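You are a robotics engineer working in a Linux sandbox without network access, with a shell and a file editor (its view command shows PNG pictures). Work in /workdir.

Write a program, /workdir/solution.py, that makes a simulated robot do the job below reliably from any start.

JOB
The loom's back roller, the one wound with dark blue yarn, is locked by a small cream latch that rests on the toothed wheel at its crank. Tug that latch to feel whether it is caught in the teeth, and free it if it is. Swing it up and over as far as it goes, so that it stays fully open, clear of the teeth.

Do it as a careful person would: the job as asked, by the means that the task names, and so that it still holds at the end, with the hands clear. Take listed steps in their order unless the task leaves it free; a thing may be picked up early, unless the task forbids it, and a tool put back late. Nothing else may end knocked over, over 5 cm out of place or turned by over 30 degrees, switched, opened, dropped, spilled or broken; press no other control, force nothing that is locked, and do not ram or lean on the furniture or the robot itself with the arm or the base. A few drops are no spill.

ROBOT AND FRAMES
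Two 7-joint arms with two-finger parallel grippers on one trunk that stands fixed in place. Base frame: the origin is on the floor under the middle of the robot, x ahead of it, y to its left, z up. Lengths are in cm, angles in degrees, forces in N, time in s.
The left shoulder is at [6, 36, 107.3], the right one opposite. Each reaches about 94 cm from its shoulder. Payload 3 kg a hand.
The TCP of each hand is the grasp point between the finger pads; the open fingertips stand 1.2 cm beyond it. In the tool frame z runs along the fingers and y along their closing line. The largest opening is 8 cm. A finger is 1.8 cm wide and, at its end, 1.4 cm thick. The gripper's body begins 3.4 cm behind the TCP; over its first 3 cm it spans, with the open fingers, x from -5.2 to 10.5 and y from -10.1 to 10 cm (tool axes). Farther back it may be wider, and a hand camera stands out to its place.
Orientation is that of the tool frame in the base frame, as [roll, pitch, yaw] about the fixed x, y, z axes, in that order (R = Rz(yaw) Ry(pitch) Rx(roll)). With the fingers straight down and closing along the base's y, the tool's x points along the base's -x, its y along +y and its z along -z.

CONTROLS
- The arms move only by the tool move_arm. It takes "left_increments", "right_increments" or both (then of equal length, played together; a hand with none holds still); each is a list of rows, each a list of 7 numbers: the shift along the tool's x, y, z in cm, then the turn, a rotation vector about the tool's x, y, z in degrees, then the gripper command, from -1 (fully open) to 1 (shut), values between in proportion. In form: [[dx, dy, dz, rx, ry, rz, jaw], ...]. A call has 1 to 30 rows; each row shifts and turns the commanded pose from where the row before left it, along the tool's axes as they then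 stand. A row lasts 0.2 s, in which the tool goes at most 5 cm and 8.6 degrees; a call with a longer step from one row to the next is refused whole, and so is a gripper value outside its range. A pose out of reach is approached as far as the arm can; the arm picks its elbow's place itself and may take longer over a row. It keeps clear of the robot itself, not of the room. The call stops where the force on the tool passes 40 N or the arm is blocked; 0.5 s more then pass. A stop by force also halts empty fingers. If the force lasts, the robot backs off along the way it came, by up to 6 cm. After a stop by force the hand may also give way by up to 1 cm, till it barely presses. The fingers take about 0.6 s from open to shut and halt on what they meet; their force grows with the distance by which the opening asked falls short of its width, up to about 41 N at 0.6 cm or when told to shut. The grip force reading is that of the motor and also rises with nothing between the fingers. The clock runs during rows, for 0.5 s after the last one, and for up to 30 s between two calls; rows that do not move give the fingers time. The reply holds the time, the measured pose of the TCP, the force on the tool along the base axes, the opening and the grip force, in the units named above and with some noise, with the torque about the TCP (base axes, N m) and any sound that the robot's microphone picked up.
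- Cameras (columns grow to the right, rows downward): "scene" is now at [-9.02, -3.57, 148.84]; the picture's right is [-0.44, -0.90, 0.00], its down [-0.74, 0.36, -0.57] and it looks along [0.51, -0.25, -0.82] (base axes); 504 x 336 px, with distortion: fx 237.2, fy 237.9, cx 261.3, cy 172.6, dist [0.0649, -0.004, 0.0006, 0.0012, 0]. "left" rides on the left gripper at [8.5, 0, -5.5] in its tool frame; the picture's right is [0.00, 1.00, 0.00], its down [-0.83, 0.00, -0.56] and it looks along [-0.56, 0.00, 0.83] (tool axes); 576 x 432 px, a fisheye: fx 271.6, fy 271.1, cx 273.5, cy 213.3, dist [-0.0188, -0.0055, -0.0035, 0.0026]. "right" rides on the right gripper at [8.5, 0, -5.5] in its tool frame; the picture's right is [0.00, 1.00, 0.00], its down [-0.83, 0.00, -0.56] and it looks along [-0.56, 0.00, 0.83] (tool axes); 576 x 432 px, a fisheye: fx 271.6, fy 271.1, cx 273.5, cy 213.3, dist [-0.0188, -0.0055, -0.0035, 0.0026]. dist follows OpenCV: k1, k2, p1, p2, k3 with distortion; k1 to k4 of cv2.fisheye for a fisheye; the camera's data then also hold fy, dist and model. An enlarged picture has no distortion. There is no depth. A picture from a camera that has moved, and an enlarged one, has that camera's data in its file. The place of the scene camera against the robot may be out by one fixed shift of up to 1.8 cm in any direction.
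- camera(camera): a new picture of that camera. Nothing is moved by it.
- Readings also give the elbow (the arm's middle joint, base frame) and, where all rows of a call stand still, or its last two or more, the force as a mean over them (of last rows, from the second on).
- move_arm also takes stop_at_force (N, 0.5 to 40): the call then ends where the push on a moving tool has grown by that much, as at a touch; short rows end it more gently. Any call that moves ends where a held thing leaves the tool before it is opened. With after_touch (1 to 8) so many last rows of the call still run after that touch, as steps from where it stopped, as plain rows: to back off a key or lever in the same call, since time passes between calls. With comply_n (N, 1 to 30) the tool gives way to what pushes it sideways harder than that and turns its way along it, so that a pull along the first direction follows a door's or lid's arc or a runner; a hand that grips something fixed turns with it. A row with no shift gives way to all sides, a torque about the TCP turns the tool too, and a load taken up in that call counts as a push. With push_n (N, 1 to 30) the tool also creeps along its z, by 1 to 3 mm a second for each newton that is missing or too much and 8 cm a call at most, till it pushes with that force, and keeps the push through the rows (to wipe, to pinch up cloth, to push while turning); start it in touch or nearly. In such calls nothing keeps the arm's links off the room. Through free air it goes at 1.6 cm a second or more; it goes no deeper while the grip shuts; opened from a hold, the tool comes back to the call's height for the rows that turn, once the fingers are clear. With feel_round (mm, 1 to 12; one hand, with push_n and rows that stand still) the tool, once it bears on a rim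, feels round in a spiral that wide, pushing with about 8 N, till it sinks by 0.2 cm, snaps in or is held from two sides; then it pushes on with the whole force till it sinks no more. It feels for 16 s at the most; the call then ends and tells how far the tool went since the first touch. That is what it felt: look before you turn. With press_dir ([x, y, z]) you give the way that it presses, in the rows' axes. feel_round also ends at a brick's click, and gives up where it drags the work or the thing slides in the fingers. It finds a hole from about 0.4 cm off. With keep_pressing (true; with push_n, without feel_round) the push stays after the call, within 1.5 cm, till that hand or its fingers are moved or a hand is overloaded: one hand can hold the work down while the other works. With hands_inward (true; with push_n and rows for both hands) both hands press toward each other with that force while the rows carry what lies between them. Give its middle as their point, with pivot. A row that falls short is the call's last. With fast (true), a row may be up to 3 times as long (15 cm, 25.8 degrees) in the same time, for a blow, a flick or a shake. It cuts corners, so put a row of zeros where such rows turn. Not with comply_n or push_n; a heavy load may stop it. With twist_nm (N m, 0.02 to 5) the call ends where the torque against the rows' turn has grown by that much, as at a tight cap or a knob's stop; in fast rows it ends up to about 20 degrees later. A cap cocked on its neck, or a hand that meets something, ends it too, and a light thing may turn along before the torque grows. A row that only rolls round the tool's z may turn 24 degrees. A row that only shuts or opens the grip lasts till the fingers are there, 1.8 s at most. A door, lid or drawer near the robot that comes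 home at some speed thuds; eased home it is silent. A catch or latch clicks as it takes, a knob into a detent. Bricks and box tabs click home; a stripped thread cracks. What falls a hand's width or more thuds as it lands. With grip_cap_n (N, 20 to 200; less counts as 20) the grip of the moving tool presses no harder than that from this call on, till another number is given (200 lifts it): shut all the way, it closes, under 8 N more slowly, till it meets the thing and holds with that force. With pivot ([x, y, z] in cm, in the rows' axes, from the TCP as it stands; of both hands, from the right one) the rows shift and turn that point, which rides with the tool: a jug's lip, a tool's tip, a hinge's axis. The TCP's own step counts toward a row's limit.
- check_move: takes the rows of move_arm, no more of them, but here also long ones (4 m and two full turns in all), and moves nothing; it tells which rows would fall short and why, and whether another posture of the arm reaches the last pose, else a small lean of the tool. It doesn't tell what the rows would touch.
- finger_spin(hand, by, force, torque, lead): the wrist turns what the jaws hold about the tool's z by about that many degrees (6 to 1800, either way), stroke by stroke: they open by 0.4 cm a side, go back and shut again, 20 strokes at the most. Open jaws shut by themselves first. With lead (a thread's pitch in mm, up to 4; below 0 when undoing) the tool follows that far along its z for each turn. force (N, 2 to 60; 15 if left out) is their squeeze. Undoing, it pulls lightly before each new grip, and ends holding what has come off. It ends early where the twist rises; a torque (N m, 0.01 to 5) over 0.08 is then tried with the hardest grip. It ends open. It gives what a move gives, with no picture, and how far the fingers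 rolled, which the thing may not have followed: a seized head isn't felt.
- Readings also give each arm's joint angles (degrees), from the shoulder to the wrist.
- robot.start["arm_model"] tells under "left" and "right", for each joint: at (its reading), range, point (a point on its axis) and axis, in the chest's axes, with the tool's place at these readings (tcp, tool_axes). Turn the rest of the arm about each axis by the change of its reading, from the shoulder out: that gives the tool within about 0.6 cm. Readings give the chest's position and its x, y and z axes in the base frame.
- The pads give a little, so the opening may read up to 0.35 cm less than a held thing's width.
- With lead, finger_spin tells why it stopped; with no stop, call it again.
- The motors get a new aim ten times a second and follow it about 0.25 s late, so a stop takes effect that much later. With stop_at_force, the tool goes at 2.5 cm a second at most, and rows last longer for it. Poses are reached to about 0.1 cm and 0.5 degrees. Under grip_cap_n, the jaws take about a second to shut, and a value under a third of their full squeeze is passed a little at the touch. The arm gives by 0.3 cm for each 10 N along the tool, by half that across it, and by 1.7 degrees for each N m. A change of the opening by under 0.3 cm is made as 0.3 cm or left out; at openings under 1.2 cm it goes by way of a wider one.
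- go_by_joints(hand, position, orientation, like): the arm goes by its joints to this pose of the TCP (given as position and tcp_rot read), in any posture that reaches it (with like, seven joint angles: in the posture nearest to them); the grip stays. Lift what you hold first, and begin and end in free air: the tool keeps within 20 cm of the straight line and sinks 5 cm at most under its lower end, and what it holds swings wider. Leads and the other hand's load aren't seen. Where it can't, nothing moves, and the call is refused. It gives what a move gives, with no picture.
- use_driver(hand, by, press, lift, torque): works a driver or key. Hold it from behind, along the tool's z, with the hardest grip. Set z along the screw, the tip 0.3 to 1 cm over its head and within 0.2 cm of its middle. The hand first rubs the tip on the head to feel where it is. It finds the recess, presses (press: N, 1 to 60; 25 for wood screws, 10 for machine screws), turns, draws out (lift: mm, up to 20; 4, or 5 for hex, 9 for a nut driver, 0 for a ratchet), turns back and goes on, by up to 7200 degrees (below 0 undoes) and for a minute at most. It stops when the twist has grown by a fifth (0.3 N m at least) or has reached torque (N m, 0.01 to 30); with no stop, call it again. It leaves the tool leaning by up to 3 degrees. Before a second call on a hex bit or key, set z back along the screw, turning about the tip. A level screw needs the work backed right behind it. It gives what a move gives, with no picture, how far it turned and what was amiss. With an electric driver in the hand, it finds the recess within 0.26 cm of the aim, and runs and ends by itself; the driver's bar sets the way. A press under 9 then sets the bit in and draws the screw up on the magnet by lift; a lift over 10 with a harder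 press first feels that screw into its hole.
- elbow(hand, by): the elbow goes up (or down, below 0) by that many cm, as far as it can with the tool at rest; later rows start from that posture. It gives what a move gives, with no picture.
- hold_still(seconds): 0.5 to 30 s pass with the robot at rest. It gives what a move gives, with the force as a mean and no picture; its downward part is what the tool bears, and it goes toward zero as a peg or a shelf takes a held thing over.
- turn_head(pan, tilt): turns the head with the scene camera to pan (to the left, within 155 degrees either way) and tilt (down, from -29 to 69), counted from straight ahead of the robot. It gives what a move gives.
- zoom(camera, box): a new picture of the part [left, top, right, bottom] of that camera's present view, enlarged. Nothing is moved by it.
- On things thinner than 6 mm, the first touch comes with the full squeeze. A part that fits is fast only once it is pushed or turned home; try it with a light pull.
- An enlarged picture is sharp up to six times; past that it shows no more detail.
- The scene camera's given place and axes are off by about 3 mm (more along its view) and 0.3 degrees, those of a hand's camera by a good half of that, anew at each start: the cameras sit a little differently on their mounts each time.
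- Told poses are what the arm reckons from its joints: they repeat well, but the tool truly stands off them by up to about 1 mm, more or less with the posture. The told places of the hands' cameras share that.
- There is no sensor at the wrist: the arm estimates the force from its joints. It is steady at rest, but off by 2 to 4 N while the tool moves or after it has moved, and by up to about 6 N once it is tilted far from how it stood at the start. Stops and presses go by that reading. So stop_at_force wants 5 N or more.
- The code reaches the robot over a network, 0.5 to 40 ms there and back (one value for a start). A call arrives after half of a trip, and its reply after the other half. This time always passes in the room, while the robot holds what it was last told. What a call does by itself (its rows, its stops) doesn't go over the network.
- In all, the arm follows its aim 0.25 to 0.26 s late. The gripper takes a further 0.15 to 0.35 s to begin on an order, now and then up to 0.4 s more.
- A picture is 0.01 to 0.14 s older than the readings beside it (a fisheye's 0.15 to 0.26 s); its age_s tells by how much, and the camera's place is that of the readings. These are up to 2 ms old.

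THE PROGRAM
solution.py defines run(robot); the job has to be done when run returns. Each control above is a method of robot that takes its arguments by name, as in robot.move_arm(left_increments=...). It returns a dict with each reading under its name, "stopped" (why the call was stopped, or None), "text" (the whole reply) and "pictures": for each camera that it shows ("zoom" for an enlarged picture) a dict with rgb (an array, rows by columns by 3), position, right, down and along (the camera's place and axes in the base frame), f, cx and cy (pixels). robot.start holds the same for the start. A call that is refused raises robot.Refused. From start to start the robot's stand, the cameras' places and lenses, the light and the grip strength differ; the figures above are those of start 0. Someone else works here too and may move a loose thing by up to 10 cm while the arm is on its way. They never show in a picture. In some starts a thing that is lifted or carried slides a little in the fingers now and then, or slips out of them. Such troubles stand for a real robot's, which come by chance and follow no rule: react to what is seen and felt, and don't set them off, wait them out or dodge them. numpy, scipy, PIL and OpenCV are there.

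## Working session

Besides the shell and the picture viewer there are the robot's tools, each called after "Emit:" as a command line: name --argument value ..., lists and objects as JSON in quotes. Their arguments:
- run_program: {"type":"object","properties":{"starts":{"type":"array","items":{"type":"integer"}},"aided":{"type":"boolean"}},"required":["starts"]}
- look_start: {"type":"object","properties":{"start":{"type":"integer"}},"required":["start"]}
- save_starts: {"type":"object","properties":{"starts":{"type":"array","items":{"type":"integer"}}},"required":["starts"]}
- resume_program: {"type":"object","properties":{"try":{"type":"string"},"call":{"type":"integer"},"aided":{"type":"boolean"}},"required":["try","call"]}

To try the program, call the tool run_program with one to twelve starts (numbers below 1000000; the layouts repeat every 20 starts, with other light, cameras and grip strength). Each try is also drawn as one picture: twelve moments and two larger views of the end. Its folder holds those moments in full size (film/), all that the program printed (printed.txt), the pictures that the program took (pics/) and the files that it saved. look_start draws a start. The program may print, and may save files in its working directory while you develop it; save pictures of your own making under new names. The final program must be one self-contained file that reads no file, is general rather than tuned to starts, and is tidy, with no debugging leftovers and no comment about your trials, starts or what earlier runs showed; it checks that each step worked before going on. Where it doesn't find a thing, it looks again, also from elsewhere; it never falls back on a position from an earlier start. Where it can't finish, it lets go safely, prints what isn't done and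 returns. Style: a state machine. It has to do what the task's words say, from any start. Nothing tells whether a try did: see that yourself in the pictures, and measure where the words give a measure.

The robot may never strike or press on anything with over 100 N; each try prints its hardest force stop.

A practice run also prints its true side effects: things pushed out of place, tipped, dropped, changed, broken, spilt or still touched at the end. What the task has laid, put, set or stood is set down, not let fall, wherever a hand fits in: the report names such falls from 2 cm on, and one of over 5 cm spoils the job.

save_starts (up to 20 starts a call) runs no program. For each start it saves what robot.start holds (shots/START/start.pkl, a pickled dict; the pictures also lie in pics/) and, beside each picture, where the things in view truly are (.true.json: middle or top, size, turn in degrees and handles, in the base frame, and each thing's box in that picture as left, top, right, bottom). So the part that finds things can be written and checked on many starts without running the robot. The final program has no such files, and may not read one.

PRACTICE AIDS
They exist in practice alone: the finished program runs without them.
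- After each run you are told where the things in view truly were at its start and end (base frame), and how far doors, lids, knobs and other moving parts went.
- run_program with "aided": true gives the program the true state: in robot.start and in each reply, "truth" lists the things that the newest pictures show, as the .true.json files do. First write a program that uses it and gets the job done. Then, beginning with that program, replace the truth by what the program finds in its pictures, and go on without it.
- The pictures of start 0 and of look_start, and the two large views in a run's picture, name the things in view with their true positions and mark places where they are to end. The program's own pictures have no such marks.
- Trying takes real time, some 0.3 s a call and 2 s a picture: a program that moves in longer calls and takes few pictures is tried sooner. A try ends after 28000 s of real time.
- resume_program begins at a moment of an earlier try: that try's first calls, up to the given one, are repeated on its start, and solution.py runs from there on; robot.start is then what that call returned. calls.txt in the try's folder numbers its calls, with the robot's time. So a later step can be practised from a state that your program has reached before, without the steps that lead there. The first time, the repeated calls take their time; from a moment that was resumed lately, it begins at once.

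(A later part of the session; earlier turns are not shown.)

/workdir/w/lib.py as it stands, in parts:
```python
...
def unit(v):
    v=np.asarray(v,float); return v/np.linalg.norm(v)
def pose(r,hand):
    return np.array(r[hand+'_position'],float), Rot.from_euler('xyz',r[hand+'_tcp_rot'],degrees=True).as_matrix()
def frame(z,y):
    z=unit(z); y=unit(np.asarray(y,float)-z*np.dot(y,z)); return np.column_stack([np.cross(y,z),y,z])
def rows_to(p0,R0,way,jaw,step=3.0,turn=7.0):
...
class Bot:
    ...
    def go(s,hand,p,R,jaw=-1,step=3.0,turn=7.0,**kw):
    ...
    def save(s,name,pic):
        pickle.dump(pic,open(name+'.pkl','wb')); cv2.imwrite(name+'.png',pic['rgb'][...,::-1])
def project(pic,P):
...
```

Emit:
run_program --starts '[6,7,8,9,10,11,12,13,14,15,16,17]' --aided true

```text
start 6: the program ran to its end; ended at 37 s after 23 calls; force stops 0; side effects: none; picture: runs/007_start6/film.png
truly, at the start (base frame, cm): warp beam pawl middle [70.4, -6.2, 80.2], turned to -0.0 degrees (shut 0.0, open 100.0); cone of yarn middle [72.5, 41.4, 80.5], turned -65.0 degrees; cone of yarn middle [61.9, 50.6, 80.5], turned -65.0 degrees
truly, at the end (base frame, cm): warp beam pawl middle [73.1, -3.4, 79.7], turned to 100.0 degrees (shut 0.0, open 100.0); warp bundle middle [92.1, -1.4, 74.4]; warp bundle middle [93.8, -3.6, 74.0]; warp bundle middle [95.7, -5.5, 73.1]; warp bundle middle [95.6, -9.6, 71.4]; warp bundle middle [97.9, -11.7, 71.2]; warp bundle middle [99.9, -13.8, 71.3]; cone of yarn middle [72.5, 41.4, 80.5], turned -65.0 degrees; warp bundle middle [102.0, -16.0, 71.4]
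truly, parts that move: warp beam pawl turns from 0 (shut) to 100 (open) degrees: -0 at the start, -0 to 100 on the way, 100 at the end; warp beam crank turns from 0 (shut) to 360 (open) degrees: -0 at the start, -0 to -0 on the way, -0 at the end

start 7: the program ran to its end; ended at 35 s after 23 calls; force stops 0; side effects: none; picture: runs/007_start7/film.png
truly, at the start (base frame, cm): warp beam pawl middle [63.3, 0.9, 80.2], turned to -0.0 degrees (shut 0.0, open 100.0); cone of yarn middle [65.4, 48.4, 80.5], turned -65.0 degrees; warp beam crank middle [85.9, -25.8, 77.5], turned to -0.0 degrees (shut 0.0, open 360.0); cone of yarn middle [54.8, 57.6, 80.5], turned -65.0 degrees; warp bundle middle [88.6, -2.5, 71.4]; warp bundle middle [86.7, 3.5, 74.0]; warp bundle middle [85.0, 5.7, 74.4]; warp bundle middle [90.8, -4.6, 71.2]; warp bundle middle [88.6, 1.6, 73.1]; warp bundle middle [92.9, -6.7, 71.3]; warp bundle middle [94.9, -9.0, 71.4]
truly, at the end (base frame, cm): warp beam pawl middle [66.0, 3.6, 79.7], turned to 100.0 degrees (shut 0.0, open 100.0); warp bundle middle [85.0, 5.7, 74.4]; warp bundle middle [86.7, 3.5, 74.0]; warp bundle middle [88.6, 1.6, 73.1]; warp bundle middle [88.6, -2.5, 71.4]; warp bundle middle [90.8, -4.6, 71.2]; warp bundle middle [92.9, -6.7, 71.3]; cone of yarn middle [65.4, 48.4, 80.5], turned -65.0 degrees; warp bundle middle [94.9, -9.0, 71.4]; warp beam crank middle [85.9, -25.8, 77.5], turned to -0.0 degrees (shut 0.0, open 360.0)
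truly, parts that move: warp beam pawl turns from 0 (shut) to 100 (open) degrees: -0 at the start, -0 to 100 on the way, 100 at the end; warp beam crank turns from 0 (shut) to 360 (open) degrees: -0 at the start, -0 to -0 on the way, -0 at the end

start 8: the program ran to its end; ended at 36 s after 23 calls; force stops 0; side effects: none; picture: runs/007_start8/film.png
truly, at the start (base frame, cm): warp beam pawl middle [66.8, -2.6, 80.2], turned to -0.0 degrees (shut 0.0, open 100.0); cone of yarn middle [68.9, 44.9, 80.5], turned -65.0 degrees; cone of yarn middle [58.3, 54.1, 80.5], turned -65.0 degrees; reel of cord middle [51.3, 65.4, 77.0], turned 135.0 degrees
truly, at the end (base frame, cm): warp beam pawl middle [69.5, 0.1, 79.7], turned to 100.0 degrees (shut 0.0, open 100.0); warp bundle middle [88.6, 2.1, 74.4]; warp bundle middle [90.2, 0.0, 74.0]; warp bundle middle [92.2, -1.9, 73.1]; warp bundle middle [92.1, -6.0, 71.4]; warp bundle middle [94.3, -8.2, 71.2]; warp bundle middle [96.4, -10.3, 71.3]; cone of yarn middle [68.9, 44.9, 80.5], turned -65.0 degrees; warp bundle middle [98.5, -12.5, 71.4]
truly, parts that move: warp beam pawl turns from 0 (shut) to 100 (open) degrees: -0 at the start, -0 to 100 on the way, 100 at the end; warp beam crank turns from 0 (shut) to 360 (open) degrees: -0 at the start, -0 to -0 on the way, -0 at the end

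start 9: the program ran to its end; ended at 37 s after 23 calls; force stops 0; side effects: none; picture: runs/007_start9/film.png
truly, at the start (base frame, cm): warp beam pawl middle [70.4, -6.2, 80.2], turned to -0.0 degrees (shut 0.0, open 100.0); cone of yarn middle [72.5, 41.4, 80.5], turned -65.0 degrees; cone of yarn middle [61.9, 50.6, 80.5], turned -65.0 degrees; warp beam crank middle [93.0, -32.9, 77.5], turned to -0.0 degrees (shut 0.0, open 360.0)
truly, at the end (base frame, cm): warp beam pawl middle [73.1, -3.4, 79.7], turned to 100.0 degrees (shut 0.0, open 100.0); warp bundle middle [92.1, -1.4, 74.4]; warp bundle middle [93.8, -3.6, 74.0]; warp bundle middle [95.7, -5.5, 73.1]; warp bundle middle [95.6, -9.6, 71.4]; warp bundle middle [97.9, -11.7, 71.2]; warp bundle middle [99.9, -13.8, 71.3]; cone of yarn middle [72.5, 41.4, 80.5], turned -65.0 degrees; warp bundle middle [102.0, -16.0, 71.4]; warp beam crank middle [93.0, -32.9, 77.5], turned to -0.0 degrees (shut 0.0, open 360.0)
truly, parts that move: warp beam pawl turns from 0 (shut) to 100 (open) degrees: -0 at the start, -0 to 100 on the way, 100 at the end; warp beam crank turns from 0 (shut) to 360 (open) degrees: -0 at the start, -0 to -0 on the way, -0 at the end

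start 10: the program ran to its end; ended at 35 s after 23 calls; force stops 0; side effects: none; picture: runs/007_start10/film.png
truly, at the start (base frame, cm): warp beam pawl middle [63.3, 0.9, 80.2], turned to -0.0 degrees (shut 0.0, open 100.0); cone of yarn middle [65.4, 48.4, 80.5], turned -65.0 degrees; cone of yarn middle [54.8, 57.6, 80.5], turned -65.0 degrees; warp beam crank middle [85.9, -25.8, 77.5], turned to -0.0 degrees (shut 0.0, open 360.0)
truly, at the end (base frame, cm): warp beam pawl middle [66.0, 3.6, 79.7], turned to 100.0 degrees (shut 0.0, open 100.0); warp bundle middle [85.0, 5.7, 74.4]; warp bundle middle [86.7, 3.5, 74.0]; warp bundle middle [88.6, 1.6, 73.1]; warp bundle middle [88.6, -2.5, 71.4]; warp bundle middle [90.8, -4.6, 71.2]; warp bundle middle [92.9, -6.7, 71.3]; cone of yarn middle [65.4, 48.4, 80.5], turned -65.0 degrees; warp bundle middle [94.9, -9.0, 71.4]; warp beam crank middle [85.9, -25.8, 77.5], turned to -0.0 degrees (shut 0.0, open 360.0)
truly, parts that move: warp beam pawl turns from 0 (shut) to 100 (open) degrees: -0 at the start, -0 to 100 on the way, 100 at the end; warp beam crank turns from 0 (shut) to 360 (open) degrees: -0 at the start, -0 to -0 on the way, -0 at the end

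start 11: the program ran to its end; ended at 35 s after 23 calls; force stops 0; side effects: none; picture: runs/007_start11/film.png
truly, at the start (base frame, cm): warp beam pawl middle [73.9, -2.6, 80.2], turned to -0.0 degrees (shut 0.0, open 100.0); warp beam crank middle [96.5, -29.3, 77.5], turned to -0.0 degrees (shut 0.0, open 360.0); cone of yarn middle [76.0, 44.9, 80.5], turned -65.0 degrees; cone of yarn middle [65.4, 54.1, 80.5], turned -65.0 degrees
truly, at the end (base frame, cm): warp beam pawl middle [76.6, 0.1, 79.7], turned to 100.0 degrees (shut 0.0, open 100.0); warp bundle middle [95.6, 2.1, 74.4]; warp bundle middle [97.3, 0.0, 74.0]; warp bundle middle [99.2, -1.9, 73.1]; warp bundle middle [99.2, -6.0, 71.4]; warp bundle middle [101.4, -8.2, 71.2]; warp bundle middle [103.5, -10.3, 71.3]; cone of yarn middle [76.0, 44.9, 80.5], turned -65.0 degrees; warp bundle middle [105.5, -12.5, 71.4]; warp beam crank middle [96.5, -29.3, 77.5], turned to -0.0 degrees (shut 0.0, open 360.0)
truly, parts that move: warp beam pawl turns from 0 (shut) to 100 (open) degrees: -0 at the start, -0 to 100 on the way, 100 at the end; warp beam crank turns from 0 (shut) to 360 (open) degrees: -0 at the start, -0 to -0 on the way, -0 at the end

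start 12: the program ran to its end; ended at 35 s after 23 calls; force stops 0; side effects: none; picture: runs/007_start12/film.png
truly, at the start (base frame, cm): warp beam pawl middle [66.8, -2.6, 80.2], turned to -0.0 degrees (shut 0.0, open 100.0); cone of yarn middle [68.9, 44.9, 80.5], turned -65.0 degrees; cone of yarn middle [58.3, 54.1, 80.5], turned -65.0 degrees; warp bundle middle [88.6, 2.1, 74.4]; warp bundle middle [90.2, 0.0, 74.0]
truly, at the end (base frame, cm): warp beam pawl middle [69.5, 0.1, 79.7], turned to 100.0 degrees (shut 0.0, open 100.0); warp bundle middle [88.6, 2.1, 74.4]; warp bundle middle [90.2, 0.0, 74.0]; warp bundle middle [92.2, -1.9, 73.1]; warp bundle middle [92.1, -6.0, 71.4]; warp bundle middle [94.3, -8.2, 71.2]; warp bundle middle [96.4, -10.3, 71.3]; cone of yarn middle [68.9, 44.9, 80.5], turned -65.0 degrees; warp bundle middle [98.5, -12.5, 71.4]; warp beam crank middle [89.4, -29.3, 77.5], turned to -0.0 degrees (shut 0.0, open 360.0)
truly, parts that move: warp beam pawl turns from 0 (shut) to 100 (open) degrees: -0 at the start, -0 to 100 on the way, 100 at the end; warp beam crank turns from 0 (shut) to 360 (open) degrees: -0 at the start, -0 to -0 on the way, -0 at the end

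start 13: the program ran to its end; ended at 37 s after 23 calls; force stops 0; side effects: none; picture: runs/007_start13/film.png
truly, at the start (base frame, cm): warp beam pawl middle [66.8, -2.6, 80.2], turned to -0.0 degrees (shut 0.0, open 100.0); cone of yarn middle [68.9, 44.9, 80.5], turned -65.0 degrees; cone of yarn middle [58.3, 54.1, 80.5], turned -65.0 degrees; warp beam crank middle [89.4, -29.3, 77.5], turned to -0.0 degrees (shut 0.0, open 360.0)
truly, at the end (base frame, cm): warp beam pawl middle [69.5, 0.1, 79.7], turned to 100.0 degrees (shut 0.0, open 100.0); warp bundle middle [88.6, 2.1, 74.4]; warp bundle middle [90.2, 0.0, 74.0]; warp bundle middle [92.2, -1.9, 73.1]; warp bundle middle [92.1, -6.0, 71.4]; warp bundle middle [94.3, -8.2, 71.2]; warp bundle middle [96.4, -10.3, 71.3]; cone of yarn middle [68.9, 44.9, 80.5], turned -65.0 degrees; warp bundle middle [98.5, -12.5, 71.4]; warp beam crank middle [89.4, -29.3, 77.5], turned to -0.0 degrees (shut 0.0, open 360.0)
truly, parts that move: warp beam pawl turns from 0 (shut) to 100 (open) degrees: -0 at the start, -0 to 100 on the way, 100 at the end; warp beam crank turns from 0 (shut) to 360 (open) degrees: -0 at the start, -0 to -0 on the way, -0 at the end

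start 14: the program ran to its end; ended at 35 s after 23 calls; force stops 0; side effects: none; picture: runs/007_start14/film.png
truly, at the start (base frame, cm): warp beam pawl middle [66.8, -2.6, 80.2], turned to -0.0 degrees (shut 0.0, open 100.0); cone of yarn middle [68.9, 44.9, 80.5], turned -65.0 degrees; cone of yarn middle [58.3, 54.1, 80.5], turned -65.0 degrees; warp beam crank middle [89.4, -29.3, 77.5], turned to -0.0 degrees (shut 0.0, open 360.0); warp bundle middle [88.6, 2.1, 74.4]
truly, at the end (base frame, cm): warp beam pawl middle [69.5, 0.1, 79.7], turned to 100.0 degrees (shut 0.0, open 100.0); warp bundle middle [88.6, 2.1, 74.4]; warp bundle middle [90.2, 0.0, 74.0]; warp bundle middle [92.2, -1.9, 73.1]; warp bundle middle [92.1, -6.0, 71.4]; warp bundle middle [94.3, -8.2, 71.2]; warp bundle middle [96.4, -10.3, 71.3]; cone of yarn middle [68.9, 44.9, 80.5], turned -65.0 degrees; warp bundle middle [98.5, -12.5, 71.4]; warp beam crank middle [89.4, -29.3, 77.5], turned to -0.0 degrees (shut 0.0, open 360.0)
truly, parts that move: warp beam pawl turns from 0 (shut) to 100 (open) degrees: -0 at the start, -0 to 100 on the way, 100 at the end; warp beam crank turns from 0 (shut) to 360 (open) degrees: -0 at the start, -0 to -0 on the way, -0 at the end

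start 15: the program ran to its end; ended at 36 s after 23 calls; force stops 0; side effects: none; picture: runs/007_start15/film.png
truly, at the start (base frame, cm): warp beam pawl middle [66.8, -2.6, 80.2], turned to -0.0 degrees (shut 0.0, open 100.0); cone of yarn middle [68.9, 44.9, 80.5], turned -65.0 degrees; cone of yarn middle [58.3, 54.1, 80.5], turned -65.0 degrees; warp beam crank middle [89.4, -29.3, 77.5], turned to -0.0 degrees (shut 0.0, open 360.0)
truly, at the end (base frame, cm): warp beam pawl middle [69.5, 0.1, 79.7], turned to 100.0 degrees (shut 0.0, open 100.0); warp bundle middle [88.6, 2.1, 74.4]; warp bundle middle [90.2, 0.0, 74.0]; warp bundle middle [92.2, -1.9, 73.1]; warp bundle middle [92.1, -6.0, 71.4]; warp bundle middle [94.3, -8.2, 71.2]; warp bundle middle [96.4, -10.3, 71.3]; cone of yarn middle [68.9, 44.9, 80.5], turned -65.0 degrees; warp bundle middle [98.5, -12.5, 71.4]; warp beam crank middle [89.4, -29.3, 77.5], turned to -0.0 degrees (shut 0.0, open 360.0)
truly, parts that move: warp beam pawl turns from 0 (shut) to 100 (open) degrees: -0 at the start, -0 to 100 on the way, 100 at the end; warp beam crank turns from 0 (shut) to 360 (open) degrees: -0 at the start, -0 to -0 on the way, -0 at the end

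start 16: the program ran to its end; ended at 35 s after 23 calls; force stops 0; side effects: none; picture: runs/007_start16/film.png
truly, at the start (base frame, cm): warp beam pawl middle [73.9, -2.6, 80.2], turned to -0.0 degrees (shut 0.0, open 100.0); cone of yarn middle [76.0, 44.9, 80.5], turned -65.0 degrees; cone of yarn middle [65.4, 54.1, 80.5], turned -65.0 degrees
truly, at the end (base frame, cm): warp beam pawl middle [76.6, 0.1, 79.7], turned to 100.0 degrees (shut 0.0, open 100.0); warp bundle middle [95.6, 2.1, 74.4]; warp bundle middle [97.3, 0.0, 74.0]; warp bundle middle [99.2, -1.9, 73.1]; warp bundle middle [99.2, -6.0, 71.4]; warp bundle middle [101.4, -8.2, 71.2]; warp bundle middle [103.5, -10.3, 71.3]; cone of yarn middle [76.0, 44.9, 80.5], turned -65.0 degrees; warp bundle middle [105.5, -12.5, 71.4]
truly, parts that move: warp beam pawl turns from 0 (shut) to 100 (open) degrees: -0 at the start, -0 to 100 on the way, 100 at the end; warp beam crank turns from 0 (shut) to 360 (open) degrees: -0 at the start, -0 to -0 on the way, -0 at the end

start 17: the program ran to its end; ended at 36 s after 23 calls; force stops 0; side effects: none; picture: runs/007_start17/film.png
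truly, at the start (base frame, cm): warp beam pawl middle [66.8, -2.6, 80.2], turned to -0.0 degrees (shut 0.0, open 100.0); cone of yarn middle [68.9, 44.9, 80.5], turned -65.0 degrees; cone of yarn middle [58.3, 54.1, 80.5], turned -65.0 degrees; warp bundle middle [88.6, 2.1, 74.4]; warp beam crank middle [89.4, -29.3, 77.5], turned to -0.0 degrees (shut 0.0, open 360.0)
truly, at the end (base frame, cm): warp beam pawl middle [69.5, 0.1, 79.7], turned to 100.0 degrees (shut 0.0, open 100.0); warp bundle middle [88.6, 2.1, 74.4]; warp bundle middle [90.2, 0.0, 74.0]; warp bundle middle [92.2, -1.9, 73.1]; warp bundle middle [92.1, -6.0, 71.4]; warp bundle middle [94.3, -8.2, 71.2]; warp bundle middle [96.4, -10.3, 71.3]; cone of yarn middle [68.9, 44.9, 80.5], turned -65.0 degrees; warp bundle middle [98.5, -12.5, 71.4]; warp beam crank middle [89.4, -29.3, 77.5], turned to -0.0 degrees (shut 0.0, open 360.0)
truly, parts that move: warp beam pawl turns from 0 (shut) to 100 (open) degrees: -0 at the start, -0 to 100 on the way, 100 at the end; warp beam crank turns from 0 (shut) to 360 (open) degrees: -0 at the start, -0 to -0 on the way, -0 at the end
```

```bash
cd /workdir; for s in 6 7 8 9 10 11 12 13 14 15 16 17; do echo == $s; grep -v ' at \[' runs/007_start$s/log.txt | sed 's/None \[\]//; s/err t,r//; s/F t,r,a//' | tr -s ' ' | cut -c1-300 | awk 'NR==2 || NR>5 || /NOMEAN/'; done
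```

```text
== 6
8 [7.7] [-0.05 0.01] [-2.8 -0.1 -1.7] 1.49 
90 [90.9] [-0.05 0.05] [-0.4 -0.6 -2.8] 1.49 
96 [97.7] [-0.01 0.1 ] [ 0.6 -0.4 0.3] 1.51 
100 [100.0] [-0.17 0.11] [-2.4 0.1 2. ] 1.51 
103 [100.0] [-0.4 0.12] [-5.6 -0.2 1.9] 1.51 
106 [100.0] [-0.58 0.12] [-9.8 -0.7 6.7] 1.51 
109 [100.0] [-0.53 0.08] [-10.9 -1. 4.9] 1.51 
== 7
8 [7.4] [-0.07 0.01] [-1. -1.6 2.1] 1.51 
90 [89.9] [-0.14 0.02] [ 0.1 0.6 -1.8] 1.51 
96 [96.2] [-0.17 0.05] [-1.7 2.6 1.7] 1.51 
100 [100.0] [-0.19 0.11] [-1.6 2.7 0.9] 1.51 
103 [100.0] [-0.42 0.12] [-7.3 2.1 5.9] 1.51 
106 [100.0] [-0.49 0.08] [-8.9 1.7 5.7] 1.51 
109 [100.0] [-0.51 0.06] [-10.5 0.2 5.5] 1.51 
== 8
8 [7.1] [-0.07 0. ] [-2.9 -1.2 2.1] 1.51 
90 [89.6] [-0.14 0.1 ] [-2.5 2.1 0.1] 1.51 
96 [96.6] [-0.1 0.14] [-0.7 0. -0.3] 1.51 
100 [100.0] [-0.15 0.14] [-0.9 0. -0.1] 1.51 
103 [100.0] [-0.38 0.15] [-6.6 0.1 3.2] 1.51 
106 [100.0] [-0.6 0.15] [-11.5 -0.9 7.6] 1.51 
109 [100.0] [-0.71 0.13] [-12.1 -1.2 5.2] 1.51 
== 9
8 [5.7] [-0.19 0.01] [-3.9 -0.7 -1.2] 1.52 
90 [90.5] [-0.12 0.03] [-2.5 -1.4 -1.2] 1.52 
96 [96.6] [-0.14 0.07] [-2.7 -1.9 -1.7] 1.52 
100 [100.0] [-0.2 0.08] [-2.8 -2. -0.7] 1.52 
103 [100.0] [-0.44 0.09] [-8.7 -2.5 3.4] 1.52 
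106 [100.0] [-0.66 0.09] [-11.9 -2.1 5.4] 1.52 
109 [100.0] [-0.77 0.07] [-13.3 -2.3 5.8] 1.52 
== 10
8 [5.8] [-0.21 0.03] [-4. 0.5 1.8] 1.49 
90 [89.9] [-0.1 -0.02] [-0.6 -0.4 1.2] 1.49 
96 [97.2] [-0.06 0.06] [-2.6 -0.3 1.2] 1.51 
100 [100.0] [-0.15 0.06] [-3.7 -0.2 1.5] 1.51 
103 [100.0] [-0.38 0.08] [-9. -0.2 4.1] 1.51 
106 [100.0] [-0.45 0.05] [-11.3 0.2 7.6] 1.51 
109 [100.0] [-0.5 0.07] [-10.5 -0.2 4.8] 1.51 
== 11
8 [7.2] [-0.07 0.01] [-1.2 -0.5 -0.8] 1.5 
90 [90.9] [-0.06 -0.02] [ 0.8 -2.1 -1.3] 1.5 
96 [96.2] [-0.15 0.02] [-0.5 -0.8 0.7] 1.5 
100 [100.0] [-0.17 0.05] [-1.7 1.4 -0.5] 1.5 
103 [100.0] [-0.4 0.07] [-7.2 -0.9 6.8] 1.5 
106 [100.0] [-0.56 0.06] [-9.1 -1.6 5.8] 1.53 
109 [100.0] [-0.59 0.04] [-9.1 -1.9 6.8] 1.53 
== 12
8 [7.4] [-0.06 0.02] [-3. -3.4 1.3] 1.51 
90 [88.5] [-0.22 0.17] [-0.8 1.4 0.4] 1.51 
96 [94.8] [-0.24 0.18] [ 2. 3.4 -0.8] 1.51 
100 [99.9] [-0.15 0.15] [1.3 3.4 1.4] 1.51 
103 [100.0] [-0.37 0.17] [-2.8 2.6 3.8] 1.51 
106 [100.0] [-0.59 0.16] [-6.1 3.2 5.5] 1.51 
109 [100.0] [-0.62 0.1 ] [-7.1 2.2 5. ] 1.51 
== 13
8 [7.9] [-0.01 -0.01] [-2.8 0.5 -1.3] 1.48 
90 [91.0] [-0.02 0.12] [-2.7 2. 0.3] 1.51 
96 [98.4] [0.05 0.17] [-2. 2.9 1.3] 1.51 
100 [100.0] [-0.15 0.21] [-4.8 2.3 2.5] 1.51 
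103 [100.0] [-0.38 0.22] [-8.5 1.6 3.7] 1.51 
106 [100.0] [-0.47 0.2 ] [-10.6 2. 4.6] 1.51 
109 [100.0] [-0.46 0.17] [-10.1 1.5 5.6] 1.51 
== 14
8 [5.9] [-0.18 -0.01] [-3. -1. 1.] 1.5 
90 [91.6] [-0.1 0.04] [-0.7 1.4 4.8] 1.5 
96 [98.5] [-0.09 0.02] [0.8 1.8 3.5] 1.52 
100 [100.0] [-0.28 0.03] [-3.4 1.6 7.8] 1.52 
103 [100.0] [-0.5 0.04] [-7.8 1.2 8.3] 1.52 
106 [100.0] [-0.48 0.03] [-8.4 0.9 9.5] 1.52 
109 [100.0] [-0.44 0. ] [-8.2 -1.3 9.9] 1.5 
== 15
8 [6.7] [-0.1 0.01] [0. 0.3 1.9] 1.5 
90 [90.7] [-0.06 -0.04] [0.4 1.8 0.6] 1.5 
96 [97.4] [-0.03 -0.03] [0.8 2.4 1.6] 1.52 
100 [100.0] [-0.13 -0.02] [-3.2 3.5 1.6] 1.52 
103 [100.0] [-0.32 -0.02] [-7. 2.9 5.3] 1.52 
106 [100.0] [-0.38 -0.05] [-6.9 2.3 4. ] 1.52 
109 [100.0] [-0.43 -0.08] [-8.6 1.2 5.5] 1.52 
== 16
8 [7.3] [-0.02 0.03] [-2.6 1.4 -0.3] 1.49 
90 [90.1] [-0.11 0.13] [-2.9 2.9 -0.3] 1.49 
96 [97.9] [-0.06 0.2 ] [-1.5 3.6 -1.8] 1.51 
100 [100.0] [-0.2 0.22] [-4.7 3.1 -2.4] 1.51 
103 [100.0] [-0.43 0.23] [-8.7 1.3 4.2] 1.51 
106 [100.0] [-0.62 0.23] [-11.6 0.2 4.8] 1.51 
109 [100.0] [-0.62 0.19] [-12.3 0.3 5.8] 1.51 
== 17
8 [8.0] [ 0.01 -0. ] [-2.4 0. 0.3] 1.51 
90 [91.8] [-0.03 0.04] [-1.8 -1.4 0.6] 1.51 
96 [98.7] [0.01 0.06] [-1.5 0.2 -1. ] 1.52 
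100 [100.0] [-0.21 0.1 ] [-4.9 -0.5 3.2] 1.52 
103 [100.0] [-0.45 0.1 ] [-8.3 -1. 2.8] 1.52 
106 [100.0] [-0.44 0.08] [-10.1 -0.6 4.1] 1.52 
109 [100.0] [-0.4 0.07] [-8.1 -1. 3.9] 1.52 
```

```bash
cd /workdir; for s in 6 7 8 9 10 11 12 13 14 15 16 17; do echo -n "$s: "; grep -v ' at \[' runs/007_start$s/log.txt | sed 's/None \[\]//; s/err t,r//; s/F t,r,a//' | tr -s ' ' | cut -c1-300 | awk 'NR<=4' | tr '\n' '|'; echo; done;  python3 -c "
import cv2,numpy as np
ims=[cv2.resize(cv2.imread(f'runs/007_start{s}/vz.png')[100:400,60:360],(400,400)) for s in range(6,18)]
cv2.imwrite('/workdir/w/a.png',np.vstack([np.hstack(ims[i*4:i*4+4]) for i in range(3)]))"
```

```text
6: 4 [3.0] [-0.1 0.01] [-3.5 0.2 -3.1] 1.49 |8 [7.7] [-0.05 0.01] [-2.8 -0.1 -1.7] 1.49 |14 [14.5] [0.02 0.01] [-1.2 0. -4.1] 1.49 |40 [39.9] [-0.05 0.02] [-0.9 -0.5 -3.2] 1.49 |
7: 4 [3.4] [-0.06 0. ] [-0.8 -0. 0.9] 1.51 |8 [7.4] [-0.07 0.01] [-1. -1.6 2.1] 1.51 |14 [13.5] [-0.06 0.04] [-0.2 -1.7 -0.6] 1.51 |40 [39.6] [-0.08 -0. ] [-1.5 1. 1.6] 1.51 |
8: 4 [2.9] [-0.11 -0. ] [-2.1 -0.7 0.7] 1.51 |8 [7.1] [-0.07 0. ] [-2.9 -1.2 2.1] 1.51 |14 [13.4] [-0.06 0.01] [-4.6 0.6 0.3] 1.51 |40 [39.3] [-0.08 0.07] [-2.1 1.3 0.4] 1.51 |
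9: 4 [2.1] [-0.18 -0.02] [-2. -0.1 -2.9] 1.52 |8 [5.7] [-0.19 0.01] [-3.9 -0.7 -1.2] 1.52 |14 [11.6] [-0.19 -0.01] [-4.9 0.1 0.3] 1.52 |40 [38.9] [-0.14 0.06] [-6.4 0.2 -0.9] 1.52 |
10: 4 [1.5] [-0.2 -0. ] [-2.8 1.4 1.8] 1.49 |8 [5.8] [-0.21 0.03] [-4. 0.5 1.8] 1.49 |14 [12.4] [-0.17 0.01] [-1.6 -0.2 1.1] 1.49 |40 [38.8] [-0.15 -0.04] [-2.7 -0.9 0.9] 1.49 |
11: 4 [2.9] [-0.11 0.03] [-1.7 0.8 -0.7] 1.5 |8 [7.2] [-0.07 0.01] [-1.2 -0.5 -0.8] 1.5 |14 [13.9] [-0.05 0.01] [-2.2 -0.4 -0.4] 1.5 |40 [40.0] [-0.06 -0.04] [-0.3 -2. -1.7] 1.5 |
12: 4 [3.0] [-0.11 -0.01] [-2.3 -1.3 1.8] 1.51 |8 [7.4] [-0.06 0.02] [-3. -3.4 1.3] 1.51 |14 [12.7] [-0.1 0.05] [-2.6 -2. 3.4] 1.51 |40 [38.3] [-0.1 0.13] [ 0.8 -0.9 0.7] 1.51 |
13: 4 [3.7] [-0.01 -0.03] [-2.2 0.8 -0.5] 1.48 |8 [7.9] [-0.01 -0.01] [-2.8 0.5 -1.3] 1.48 |14 [13.6] [-0.01 -0. ] [-3.3 0.5 -1.3] 1.48 |40 [40.0] [0.05 0.1 ] [-2.8 1.1 -0.9] 1.51 |
14: 4 [2.2] [-0.14 0.01] [-2.5 -0.2 0.7] 1.5 |8 [5.9] [-0.18 -0.01] [-3. -1. 1.] 1.5 |14 [13.1] [-0.07 0.03] [-2.4 -0.9 1.9] 1.5 |40 [38.4] [-0.18 0.05] [-2.8 0.5 2.4] 1.5 |
15: 4 [2.8] [-0.1 0.01] [-0.6 -0.2 2.8] 1.5 |8 [6.7] [-0.1 0.01] [0. 0.3 1.9] 1.5 |14 [13.1] [-0.08 -0. ] [-0.2 -1. 1.6] 1.5 |40 [40.1] [ 0. -0.02] [-0.3 2.3 3.1] 1.5 |
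16: 4 [3.0] [-0.07 0.01] [-1.7 -0.2 -1. ] 1.49 |8 [7.3] [-0.02 0.03] [-2.6 1.4 -0.3] 1.49 |14 [13.6] [-0.02 0.05] [-1.6 0.5 -0.7] 1.49 |40 [39.6] [-0.03 0.1 ] [-2.9 1.4 -1. ] 1.49 |
17: 4 [3.8] [-0. -0.01] [-3.6 1.3 -0.7] 1.51 |8 [8.0] [ 0.01 -0. ] [-2.4 0. 0.3] 1.51 |14 [13.8] [-0.05 0. ] [-2.6 0.4 -2. ] 1.51 |40 [40.3] [-0. 0.01] [-2.8 -1.2 -1.2] 1.51 |
```

View /workdir/w/a.png

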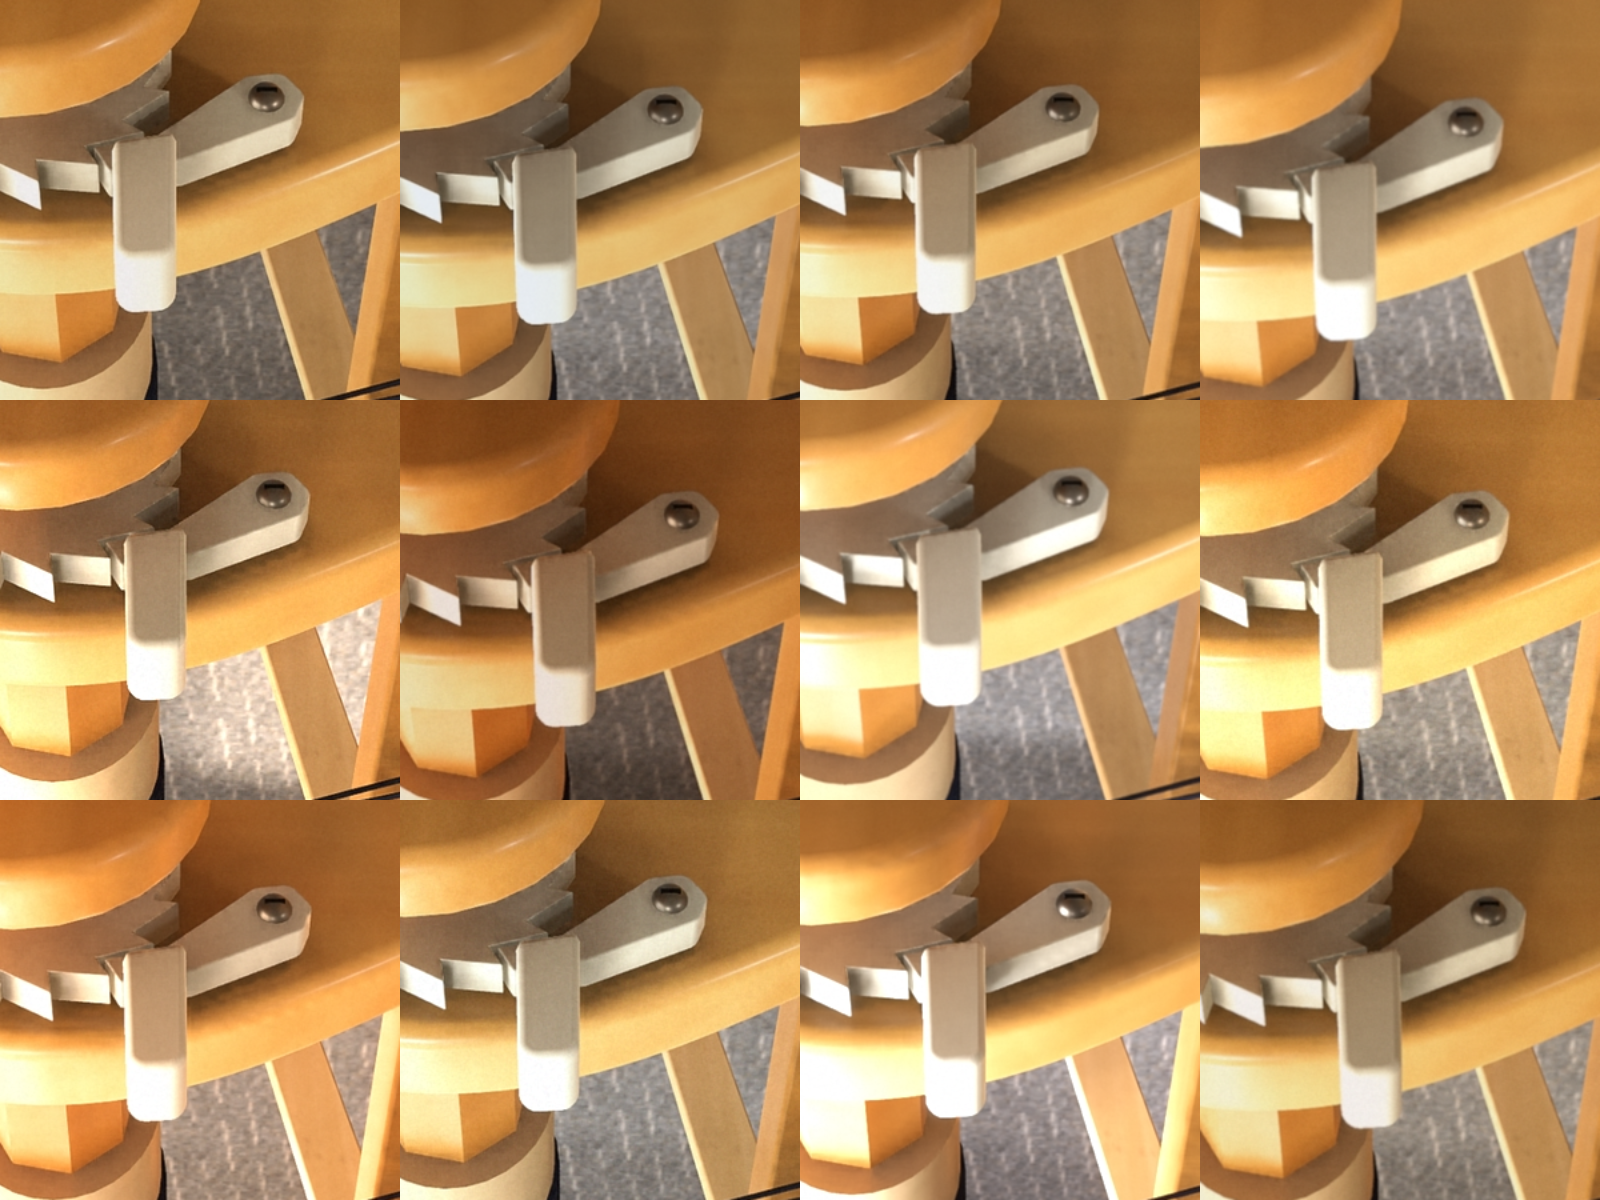

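```bash
cd /workdir; cat > w/e5.py <<'EOF'
def run(robot):
    import sys
    sys.stdout=open('log.txt','w',buffering=1)
    b=Bot(robot)
    t=[x for x in robot.start['truth'] if 'pawl' in x['name']][0]
    piv=np.array(t['pivot']); a=unit(t['axis']); Z=np.array([0,0,1.]); u=np.cross(Z,a); L=np.array([u,a,Z])
    piv[:2]=np.array([71.80,-5.135])+3.5355*np.round((piv[:2]-[71.8,-5.135])/3.5355)
    H='left'
    def shot(name,hand=H):
        c=piv+Z*1+u*1.5
        r=robot.camera(camera=hand); pic=r['pictures'][hand]
        now=[x['now'] for x in r['truth'] if 'pawl' in x['name']]
        pic.update(piv=piv,now=now,tcp=pose(b.r,hand)); b.save(name,pic)
        px=project(pic,c)[0]; d=np.linalg.norm(c-pic['position']); h=pic['f']*np.arctan(8.5/d)
        r=robot.zoom(camera=hand,box=[max(0,int(px[0]-h)),max(0,int(px[1]-h)),min(576,int(px[0]+h)),min(432,int(px[1]+h))])
        z=r['pictures']['zoom']; z.update(piv=piv,now=now,tcp=pose(b.r,hand)); b.save(name+'z',z); return r
    Q=lambda d: Rot.from_rotvec(a*np.radians(d)).as_matrix()
    b.go('right',[45,-38,105],pose(b.r,'right')[1])
    b.go(H,piv+1*u+Z*17+a*9,frame(-Z,-u)); shot('far')
    b.go(H,piv+0*u+Z*9+a*9,frame(-Z,-u)); shot('side')
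    g=piv+2.3*u+0.5*a+4.25*Z
    R=frame(-Z,a)
    b.go(H,piv+2*u+Z*11+a*3.5,R); shot('back')
    b.go(H,g+5*Z,R); shot('hover')
    b.go(H,g+2*Z,R,jaw=0.2)
    b.go(H,g,R,jaw=0.2,step=0.5,stop_at_force=8)
    b.r=robot.move_arm(left_increments=[[0,0,0,0,0,0,1]]*4,grip_cap_n=20)
    p0,R0=pose(b.r,H); F0=np.array(b.r[H+'_force'])
    pc=p0; end=np.random.default_rng().choice([35,55,80,92,104,104])
    for ang in [4,8,14]+list(np.linspace(14,end,7)[1:]):
        pn=piv+Q(ang)@(p0-0.5*Z-piv)+0.5*Z
        rows=rows_to(pc,R0,[(pn,R0)],1,0.3,3)+[[0,0,0,0,0,0,1]]*2; pc=pn
        b.r=robot.move_arm(left_increments=rows)
        F=np.array(b.r[H+'_force'])-F0
        rad=unit(L@(pn-piv)*[1,0,1]); tan=np.array([-rad[2],0,rad[0]])
        tt=[x for x in b.r.get('truth',[]) if 'pawl' in x['name']]
        print(ang,[x['now'] for x in tt],np.round([tan@L@(pose(b.r,H)[0]-pn),rad@L@(pose(b.r,H)[0]-pn)],2),np.round([tan@L@F,rad@L@F,a@F],1))
        if np.linalg.norm(F)>14: break
    b.r=robot.move_arm(left_increments=[[0,0,0,0,0,0,0.2]]*4)
    p,R=pose(b.r,H); b.go(H,p+6*Z,R,jaw=0.2); b.go(H,p+6*Z,R); shot('hover2')
    b.go(H,piv+2*u+Z*11+a*3.5,R); shot('back2')
    b.go(H,piv+0*u+Z*9+a*9,frame(-Z,-u)); shot('side2')
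EOF
cat w/lib.py w/e5.py > solution.py
```

```text
(no output)
```

Emit:
run_program --starts '[18,19,20,21,23,31,36,44]' --aided true

```text
start 18: the program ran to its end; ended at 38 s after 36 calls; force stops 0; side effects: none; picture: runs/008_start18/film.png
truly, at the start (base frame, cm): warp beam pawl middle [66.8, -2.6, 80.2], turned to -0.0 degrees (shut 0.0, open 100.0); cone of yarn middle [68.9, 44.9, 80.5], turned -65.0 degrees; cone of yarn middle [58.3, 54.1, 80.5], turned -65.0 degrees; warp beam crank middle [89.4, -29.3, 77.5], turned to -0.0 degrees (shut 0.0, open 360.0)
truly, at the end (base frame, cm): warp beam pawl middle [69.5, 0.1, 79.7], turned to 100.0 degrees (shut 0.0, open 100.0); warp bundle middle [88.6, 2.1, 74.4]; warp bundle middle [90.2, 0.0, 74.0]; warp bundle middle [92.2, -1.9, 73.1]; marker thread middle [85.9, 2.7, 62.5]; warp bundle middle [92.1, -6.0, 71.4]; warp bundle middle [94.3, -8.2, 71.2]; warp bundle middle [96.4, -10.3, 71.3]; cone of yarn middle [68.9, 44.9, 80.5], turned -65.0 degrees; warp bundle middle [98.5, -12.5, 71.4]; warp beam crank middle [89.4, -29.3, 77.5], turned to -0.0 degrees (shut 0.0, open 360.0)
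truly, parts that move: warp beam pawl turns from 0 (shut) to 100 (open) degrees: -0 at the start, -0 to 100 on the way, 100 at the end; warp beam crank turns from 0 (shut) to 360 (open) degrees: -0 at the start, -0 to -0 on the way, -0 at the end

start 19: the program ran to its end; ended at 34 s after 36 calls; force stops 0; side effects: none; picture: runs/008_start19/film.png
truly, at the start (base frame, cm): warp beam pawl middle [66.8, -2.6, 80.2], turned to -0.0 degrees (shut 0.0, open 100.0); cone of yarn middle [68.9, 44.9, 80.5], turned -65.0 degrees; cone of yarn middle [58.3, 54.1, 80.5], turned -65.0 degrees
truly, at the end (base frame, cm): warp beam pawl middle [66.8, -2.6, 80.2], turned to -0.0 degrees (shut 0.0, open 100.0); warp bundle middle [88.6, 2.1, 74.4]; warp bundle middle [90.2, 0.0, 74.0]; warp bundle middle [92.2, -1.9, 73.1]; marker thread middle [85.9, 2.7, 62.5]; warp bundle middle [92.1, -6.0, 71.4]; warp bundle middle [94.3, -8.2, 71.2]; warp bundle middle [96.4, -10.3, 71.3]; cone of yarn middle [68.9, 44.9, 80.5], turned -65.0 degrees; warp bundle middle [98.5, -12.5, 71.4]; warp beam crank middle [89.4, -29.3, 77.5], turned to -0.0 degrees (shut 0.0, open 360.0)
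truly, parts that move: warp beam pawl turns from 0 (shut) to 100 (open) degrees: -0 at the start, -0 to 34.1 on the way, -0 at the end; warp beam crank turns from 0 (shut) to 360 (open) degrees: -0 at the start, -0 to -0 on the way, -0 at the end

start 20: the program ran to its end; ended at 36 s after 36 calls; force stops 0; side effects: none; picture: runs/008_start20/film.png
truly, at the start (base frame, cm): warp beam pawl middle [70.4, -6.2, 80.2], turned to -0.0 degrees (shut 0.0, open 100.0); cone of yarn middle [72.5, 41.4, 80.5], turned -65.0 degrees; cone of yarn middle [61.9, 50.6, 80.5], turned -65.0 degrees; warp beam crank middle [93.0, -32.9, 77.5], turned to -0.0 degrees (shut 0.0, open 360.0); reel of cord middle [54.8, 61.9, 77.0], turned 135.0 degrees
truly, at the end (base frame, cm): warp beam pawl middle [73.1, -3.4, 79.7], turned to 100.0 degrees (shut 0.0, open 100.0); warp bundle middle [92.1, -1.4, 74.4]; warp bundle middle [93.8, -3.6, 74.0]; warp bundle middle [95.7, -5.4, 73.1]; marker thread middle [89.4, -0.8, 62.5]; warp bundle middle [95.6, -9.6, 71.4]; warp bundle middle [97.9, -11.7, 71.2]; warp bundle middle [99.9, -13.8, 71.3]; cone of yarn middle [72.5, 41.4, 80.5], turned -65.0 degrees; warp bundle middle [102.0, -16.0, 71.4]; warp beam crank middle [93.0, -32.9, 77.5], turned to -0.0 degrees (shut 0.0, open 360.0)
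truly, parts that move: warp beam pawl turns from 0 (shut) to 100 (open) degrees: -0 at the start, -0 to 100 on the way, 100 at the end; warp beam crank turns from 0 (shut) to 360 (open) degrees: -0 at the start, -0 to -0 on the way, -0 at the end

start 21: the program ran to its end; ended at 34 s after 36 calls; force stops 0; side effects: none; picture: runs/008_start21/film.png
truly, at the start (base frame, cm): warp beam pawl middle [63.3, 0.9, 80.2], turned to -0.0 degrees (shut 0.0, open 100.0); cone of yarn middle [65.4, 48.4, 80.5], turned -65.0 degrees; warp bundle middle [85.0, 5.7, 74.4]; cone of yarn middle [54.8, 57.6, 80.5], turned -65.0 degrees; warp bundle middle [86.7, 3.5, 74.0]; warp bundle middle [88.6, 1.6, 73.1]
truly, at the end (base frame, cm): warp beam pawl middle [66.0, 3.6, 79.7], turned to 100.0 degrees (shut 0.0, open 100.0); warp bundle middle [85.0, 5.7, 74.4]; warp bundle middle [86.7, 3.5, 74.0]; warp bundle middle [88.6, 1.6, 73.1]; marker thread middle [82.3, 6.3, 62.5]; warp bundle middle [88.6, -2.5, 71.4]; warp bundle middle [90.8, -4.6, 71.2]; warp bundle middle [92.9, -6.7, 71.3]; cone of yarn middle [65.4, 48.4, 80.5], turned -65.0 degrees; warp bundle middle [94.9, -9.0, 71.4]; warp beam crank middle [85.9, -25.8, 77.5], turned to -0.0 degrees (shut 0.0, open 360.0)
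truly, parts that move: warp beam pawl turns from 0 (shut) to 100 (open) degrees: -0 at the start, -0 to 100 on the way, 100 at the end; warp beam crank turns from 0 (shut) to 360 (open) degrees: -0 at the start, -0 to -0 on the way, -0 at the end

start 23: the program ran to its end; ended at 38 s after 36 calls; force stops 0; side effects: none; picture: runs/008_start23/film.png
truly, at the start (base frame, cm): warp beam pawl middle [70.4, -6.2, 80.2], turned to -0.0 degrees (shut 0.0, open 100.0); cone of yarn middle [72.5, 41.4, 80.5], turned -65.0 degrees; cone of yarn middle [61.9, 50.6, 80.5], turned -65.0 degrees; warp beam crank middle [93.0, -32.9, 77.5], turned to -0.0 degrees (shut 0.0, open 360.0)
truly, at the end (base frame, cm): warp beam pawl middle [73.1, -3.4, 79.7], turned to 100.0 degrees (shut 0.0, open 100.0); warp bundle middle [92.1, -1.4, 74.4]; warp bundle middle [93.8, -3.6, 74.0]; warp bundle middle [95.7, -5.5, 73.1]; marker thread middle [89.4, -0.8, 62.5]; warp bundle middle [95.6, -9.6, 71.4]; warp bundle middle [97.9, -11.7, 71.2]; warp bundle middle [99.9, -13.8, 71.3]; cone of yarn middle [72.5, 41.4, 80.5], turned -65.0 degrees; warp bundle middle [102.0, -16.0, 71.4]; warp beam crank middle [93.0, -32.9, 77.5], turned to -0.0 degrees (shut 0.0, open 360.0)
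truly, parts that move: warp beam pawl turns from 0 (shut) to 100 (open) degrees: -0 at the start, -0 to 100 on the way, 100 at the end; warp beam crank turns from 0 (shut) to 360 (open) degrees: -0 at the start, -0 to -0 on the way, -0 at the end

start 31: the program ran to its end; ended at 34 s after 36 calls; force stops 0; side effects: none; picture: runs/008_start31/film.png
truly, at the start (base frame, cm): warp beam pawl middle [73.9, -2.6, 80.2], turned to -0.0 degrees (shut 0.0, open 100.0); cone of yarn middle [76.0, 44.9, 80.5], turned -65.0 degrees; cone of yarn middle [65.4, 54.1, 80.5], turned -65.0 degrees
truly, at the end (base frame, cm): warp beam pawl middle [73.9, -2.6, 80.2], turned to -0.0 degrees (shut 0.0, open 100.0); warp bundle middle [95.6, 2.1, 74.4]; warp bundle middle [97.3, 0.0, 74.0]; warp bundle middle [99.2, -1.9, 73.1]; marker thread middle [93.0, 2.7, 62.5]; warp bundle middle [99.2, -6.0, 71.4]; warp bundle middle [101.4, -8.2, 71.2]; warp bundle middle [103.5, -10.3, 71.3]; cone of yarn middle [76.0, 44.9, 80.5], turned -65.0 degrees; warp bundle middle [105.5, -12.5, 71.4]; warp beam crank middle [96.5, -29.3, 77.5], turned to -0.0 degrees (shut 0.0, open 360.0)
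truly, parts that move: warp beam pawl turns from 0 (shut) to 100 (open) degrees: -0 at the start, -0 to 35.3 on the way, -0 at the end; warp beam crank turns from 0 (shut) to 360 (open) degrees: -0 at the start, -0 to -0 on the way, -0 at the end

start 36: the program ran to its end; ended at 39 s after 36 calls; force stops 0; side effects: none; picture: runs/008_start36/film.png
truly, at the start (base frame, cm): warp beam pawl middle [73.9, -2.6, 80.2], turned to -0.0 degrees (shut 0.0, open 100.0); cone of yarn middle [76.0, 44.9, 80.5], turned -65.0 degrees; cone of yarn middle [65.4, 54.1, 80.5], turned -65.0 degrees
truly, at the end (base frame, cm): warp beam pawl middle [76.6, 0.1, 79.7], turned to 100.0 degrees (shut 0.0, open 100.0); warp bundle middle [95.6, 2.1, 74.4]; warp bundle middle [97.3, 0.0, 74.0]; warp bundle middle [99.2, -1.9, 73.1]; marker thread middle [93.0, 2.7, 62.5]; warp bundle middle [99.2, -6.0, 71.4]; warp bundle middle [101.4, -8.2, 71.2]; warp bundle middle [103.5, -10.3, 71.3]; cone of yarn middle [76.0, 44.9, 80.5], turned -65.0 degrees; warp bundle middle [105.5, -12.5, 71.4]; warp beam crank middle [96.5, -29.3, 77.5], turned to -0.0 degrees (shut 0.0, open 360.0)
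truly, parts that move: warp beam pawl turns from 0 (shut) to 100 (open) degrees: -0 at the start, -0 to 100 on the way, 100 at the end; warp beam crank turns from 0 (shut) to 360 (open) degrees: -0 at the start, -0 to -0 on the way, -0 at the end

start 44: the program ran to its end; ended at 34 s after 36 calls; force stops 0; side effects: none; picture: runs/008_start44/film.png
truly, at the start (base frame, cm): warp beam pawl middle [63.3, 0.9, 80.2], turned to -0.0 degrees (shut 0.0, open 100.0); cone of yarn middle [65.4, 48.4, 80.5], turned -65.0 degrees; warp beam crank middle [85.9, -25.8, 77.5], turned to -0.0 degrees (shut 0.0, open 360.0); cone of yarn middle [54.8, 57.6, 80.5], turned -65.0 degrees; warp bundle middle [85.0, 5.7, 74.4]
truly, at the end (base frame, cm): warp beam pawl middle [66.0, 3.6, 79.7], turned to 100.0 degrees (shut 0.0, open 100.0); warp bundle middle [85.0, 5.7, 74.4]; warp bundle middle [86.7, 3.5, 74.0]; warp bundle middle [88.6, 1.6, 73.1]; marker thread middle [82.3, 6.3, 62.5]; warp bundle middle [88.6, -2.5, 71.4]; warp bundle middle [90.8, -4.6, 71.2]; warp bundle middle [92.9, -6.7, 71.3]; cone of yarn middle [65.4, 48.4, 80.5], turned -65.0 degrees; warp bundle middle [94.9, -9.0, 71.4]; warp beam crank middle [85.9, -25.8, 77.5], turned to -0.0 degrees (shut 0.0, open 360.0)
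truly, parts that move: warp beam pawl turns from 0 (shut) to 100 (open) degrees: -0 at the start, -0 to 100 on the way, 100 at the end; warp beam crank turns from 0 (shut) to 360 (open) degrees: -0 at the start, -0 to -0 on the way, -0 at the end
```

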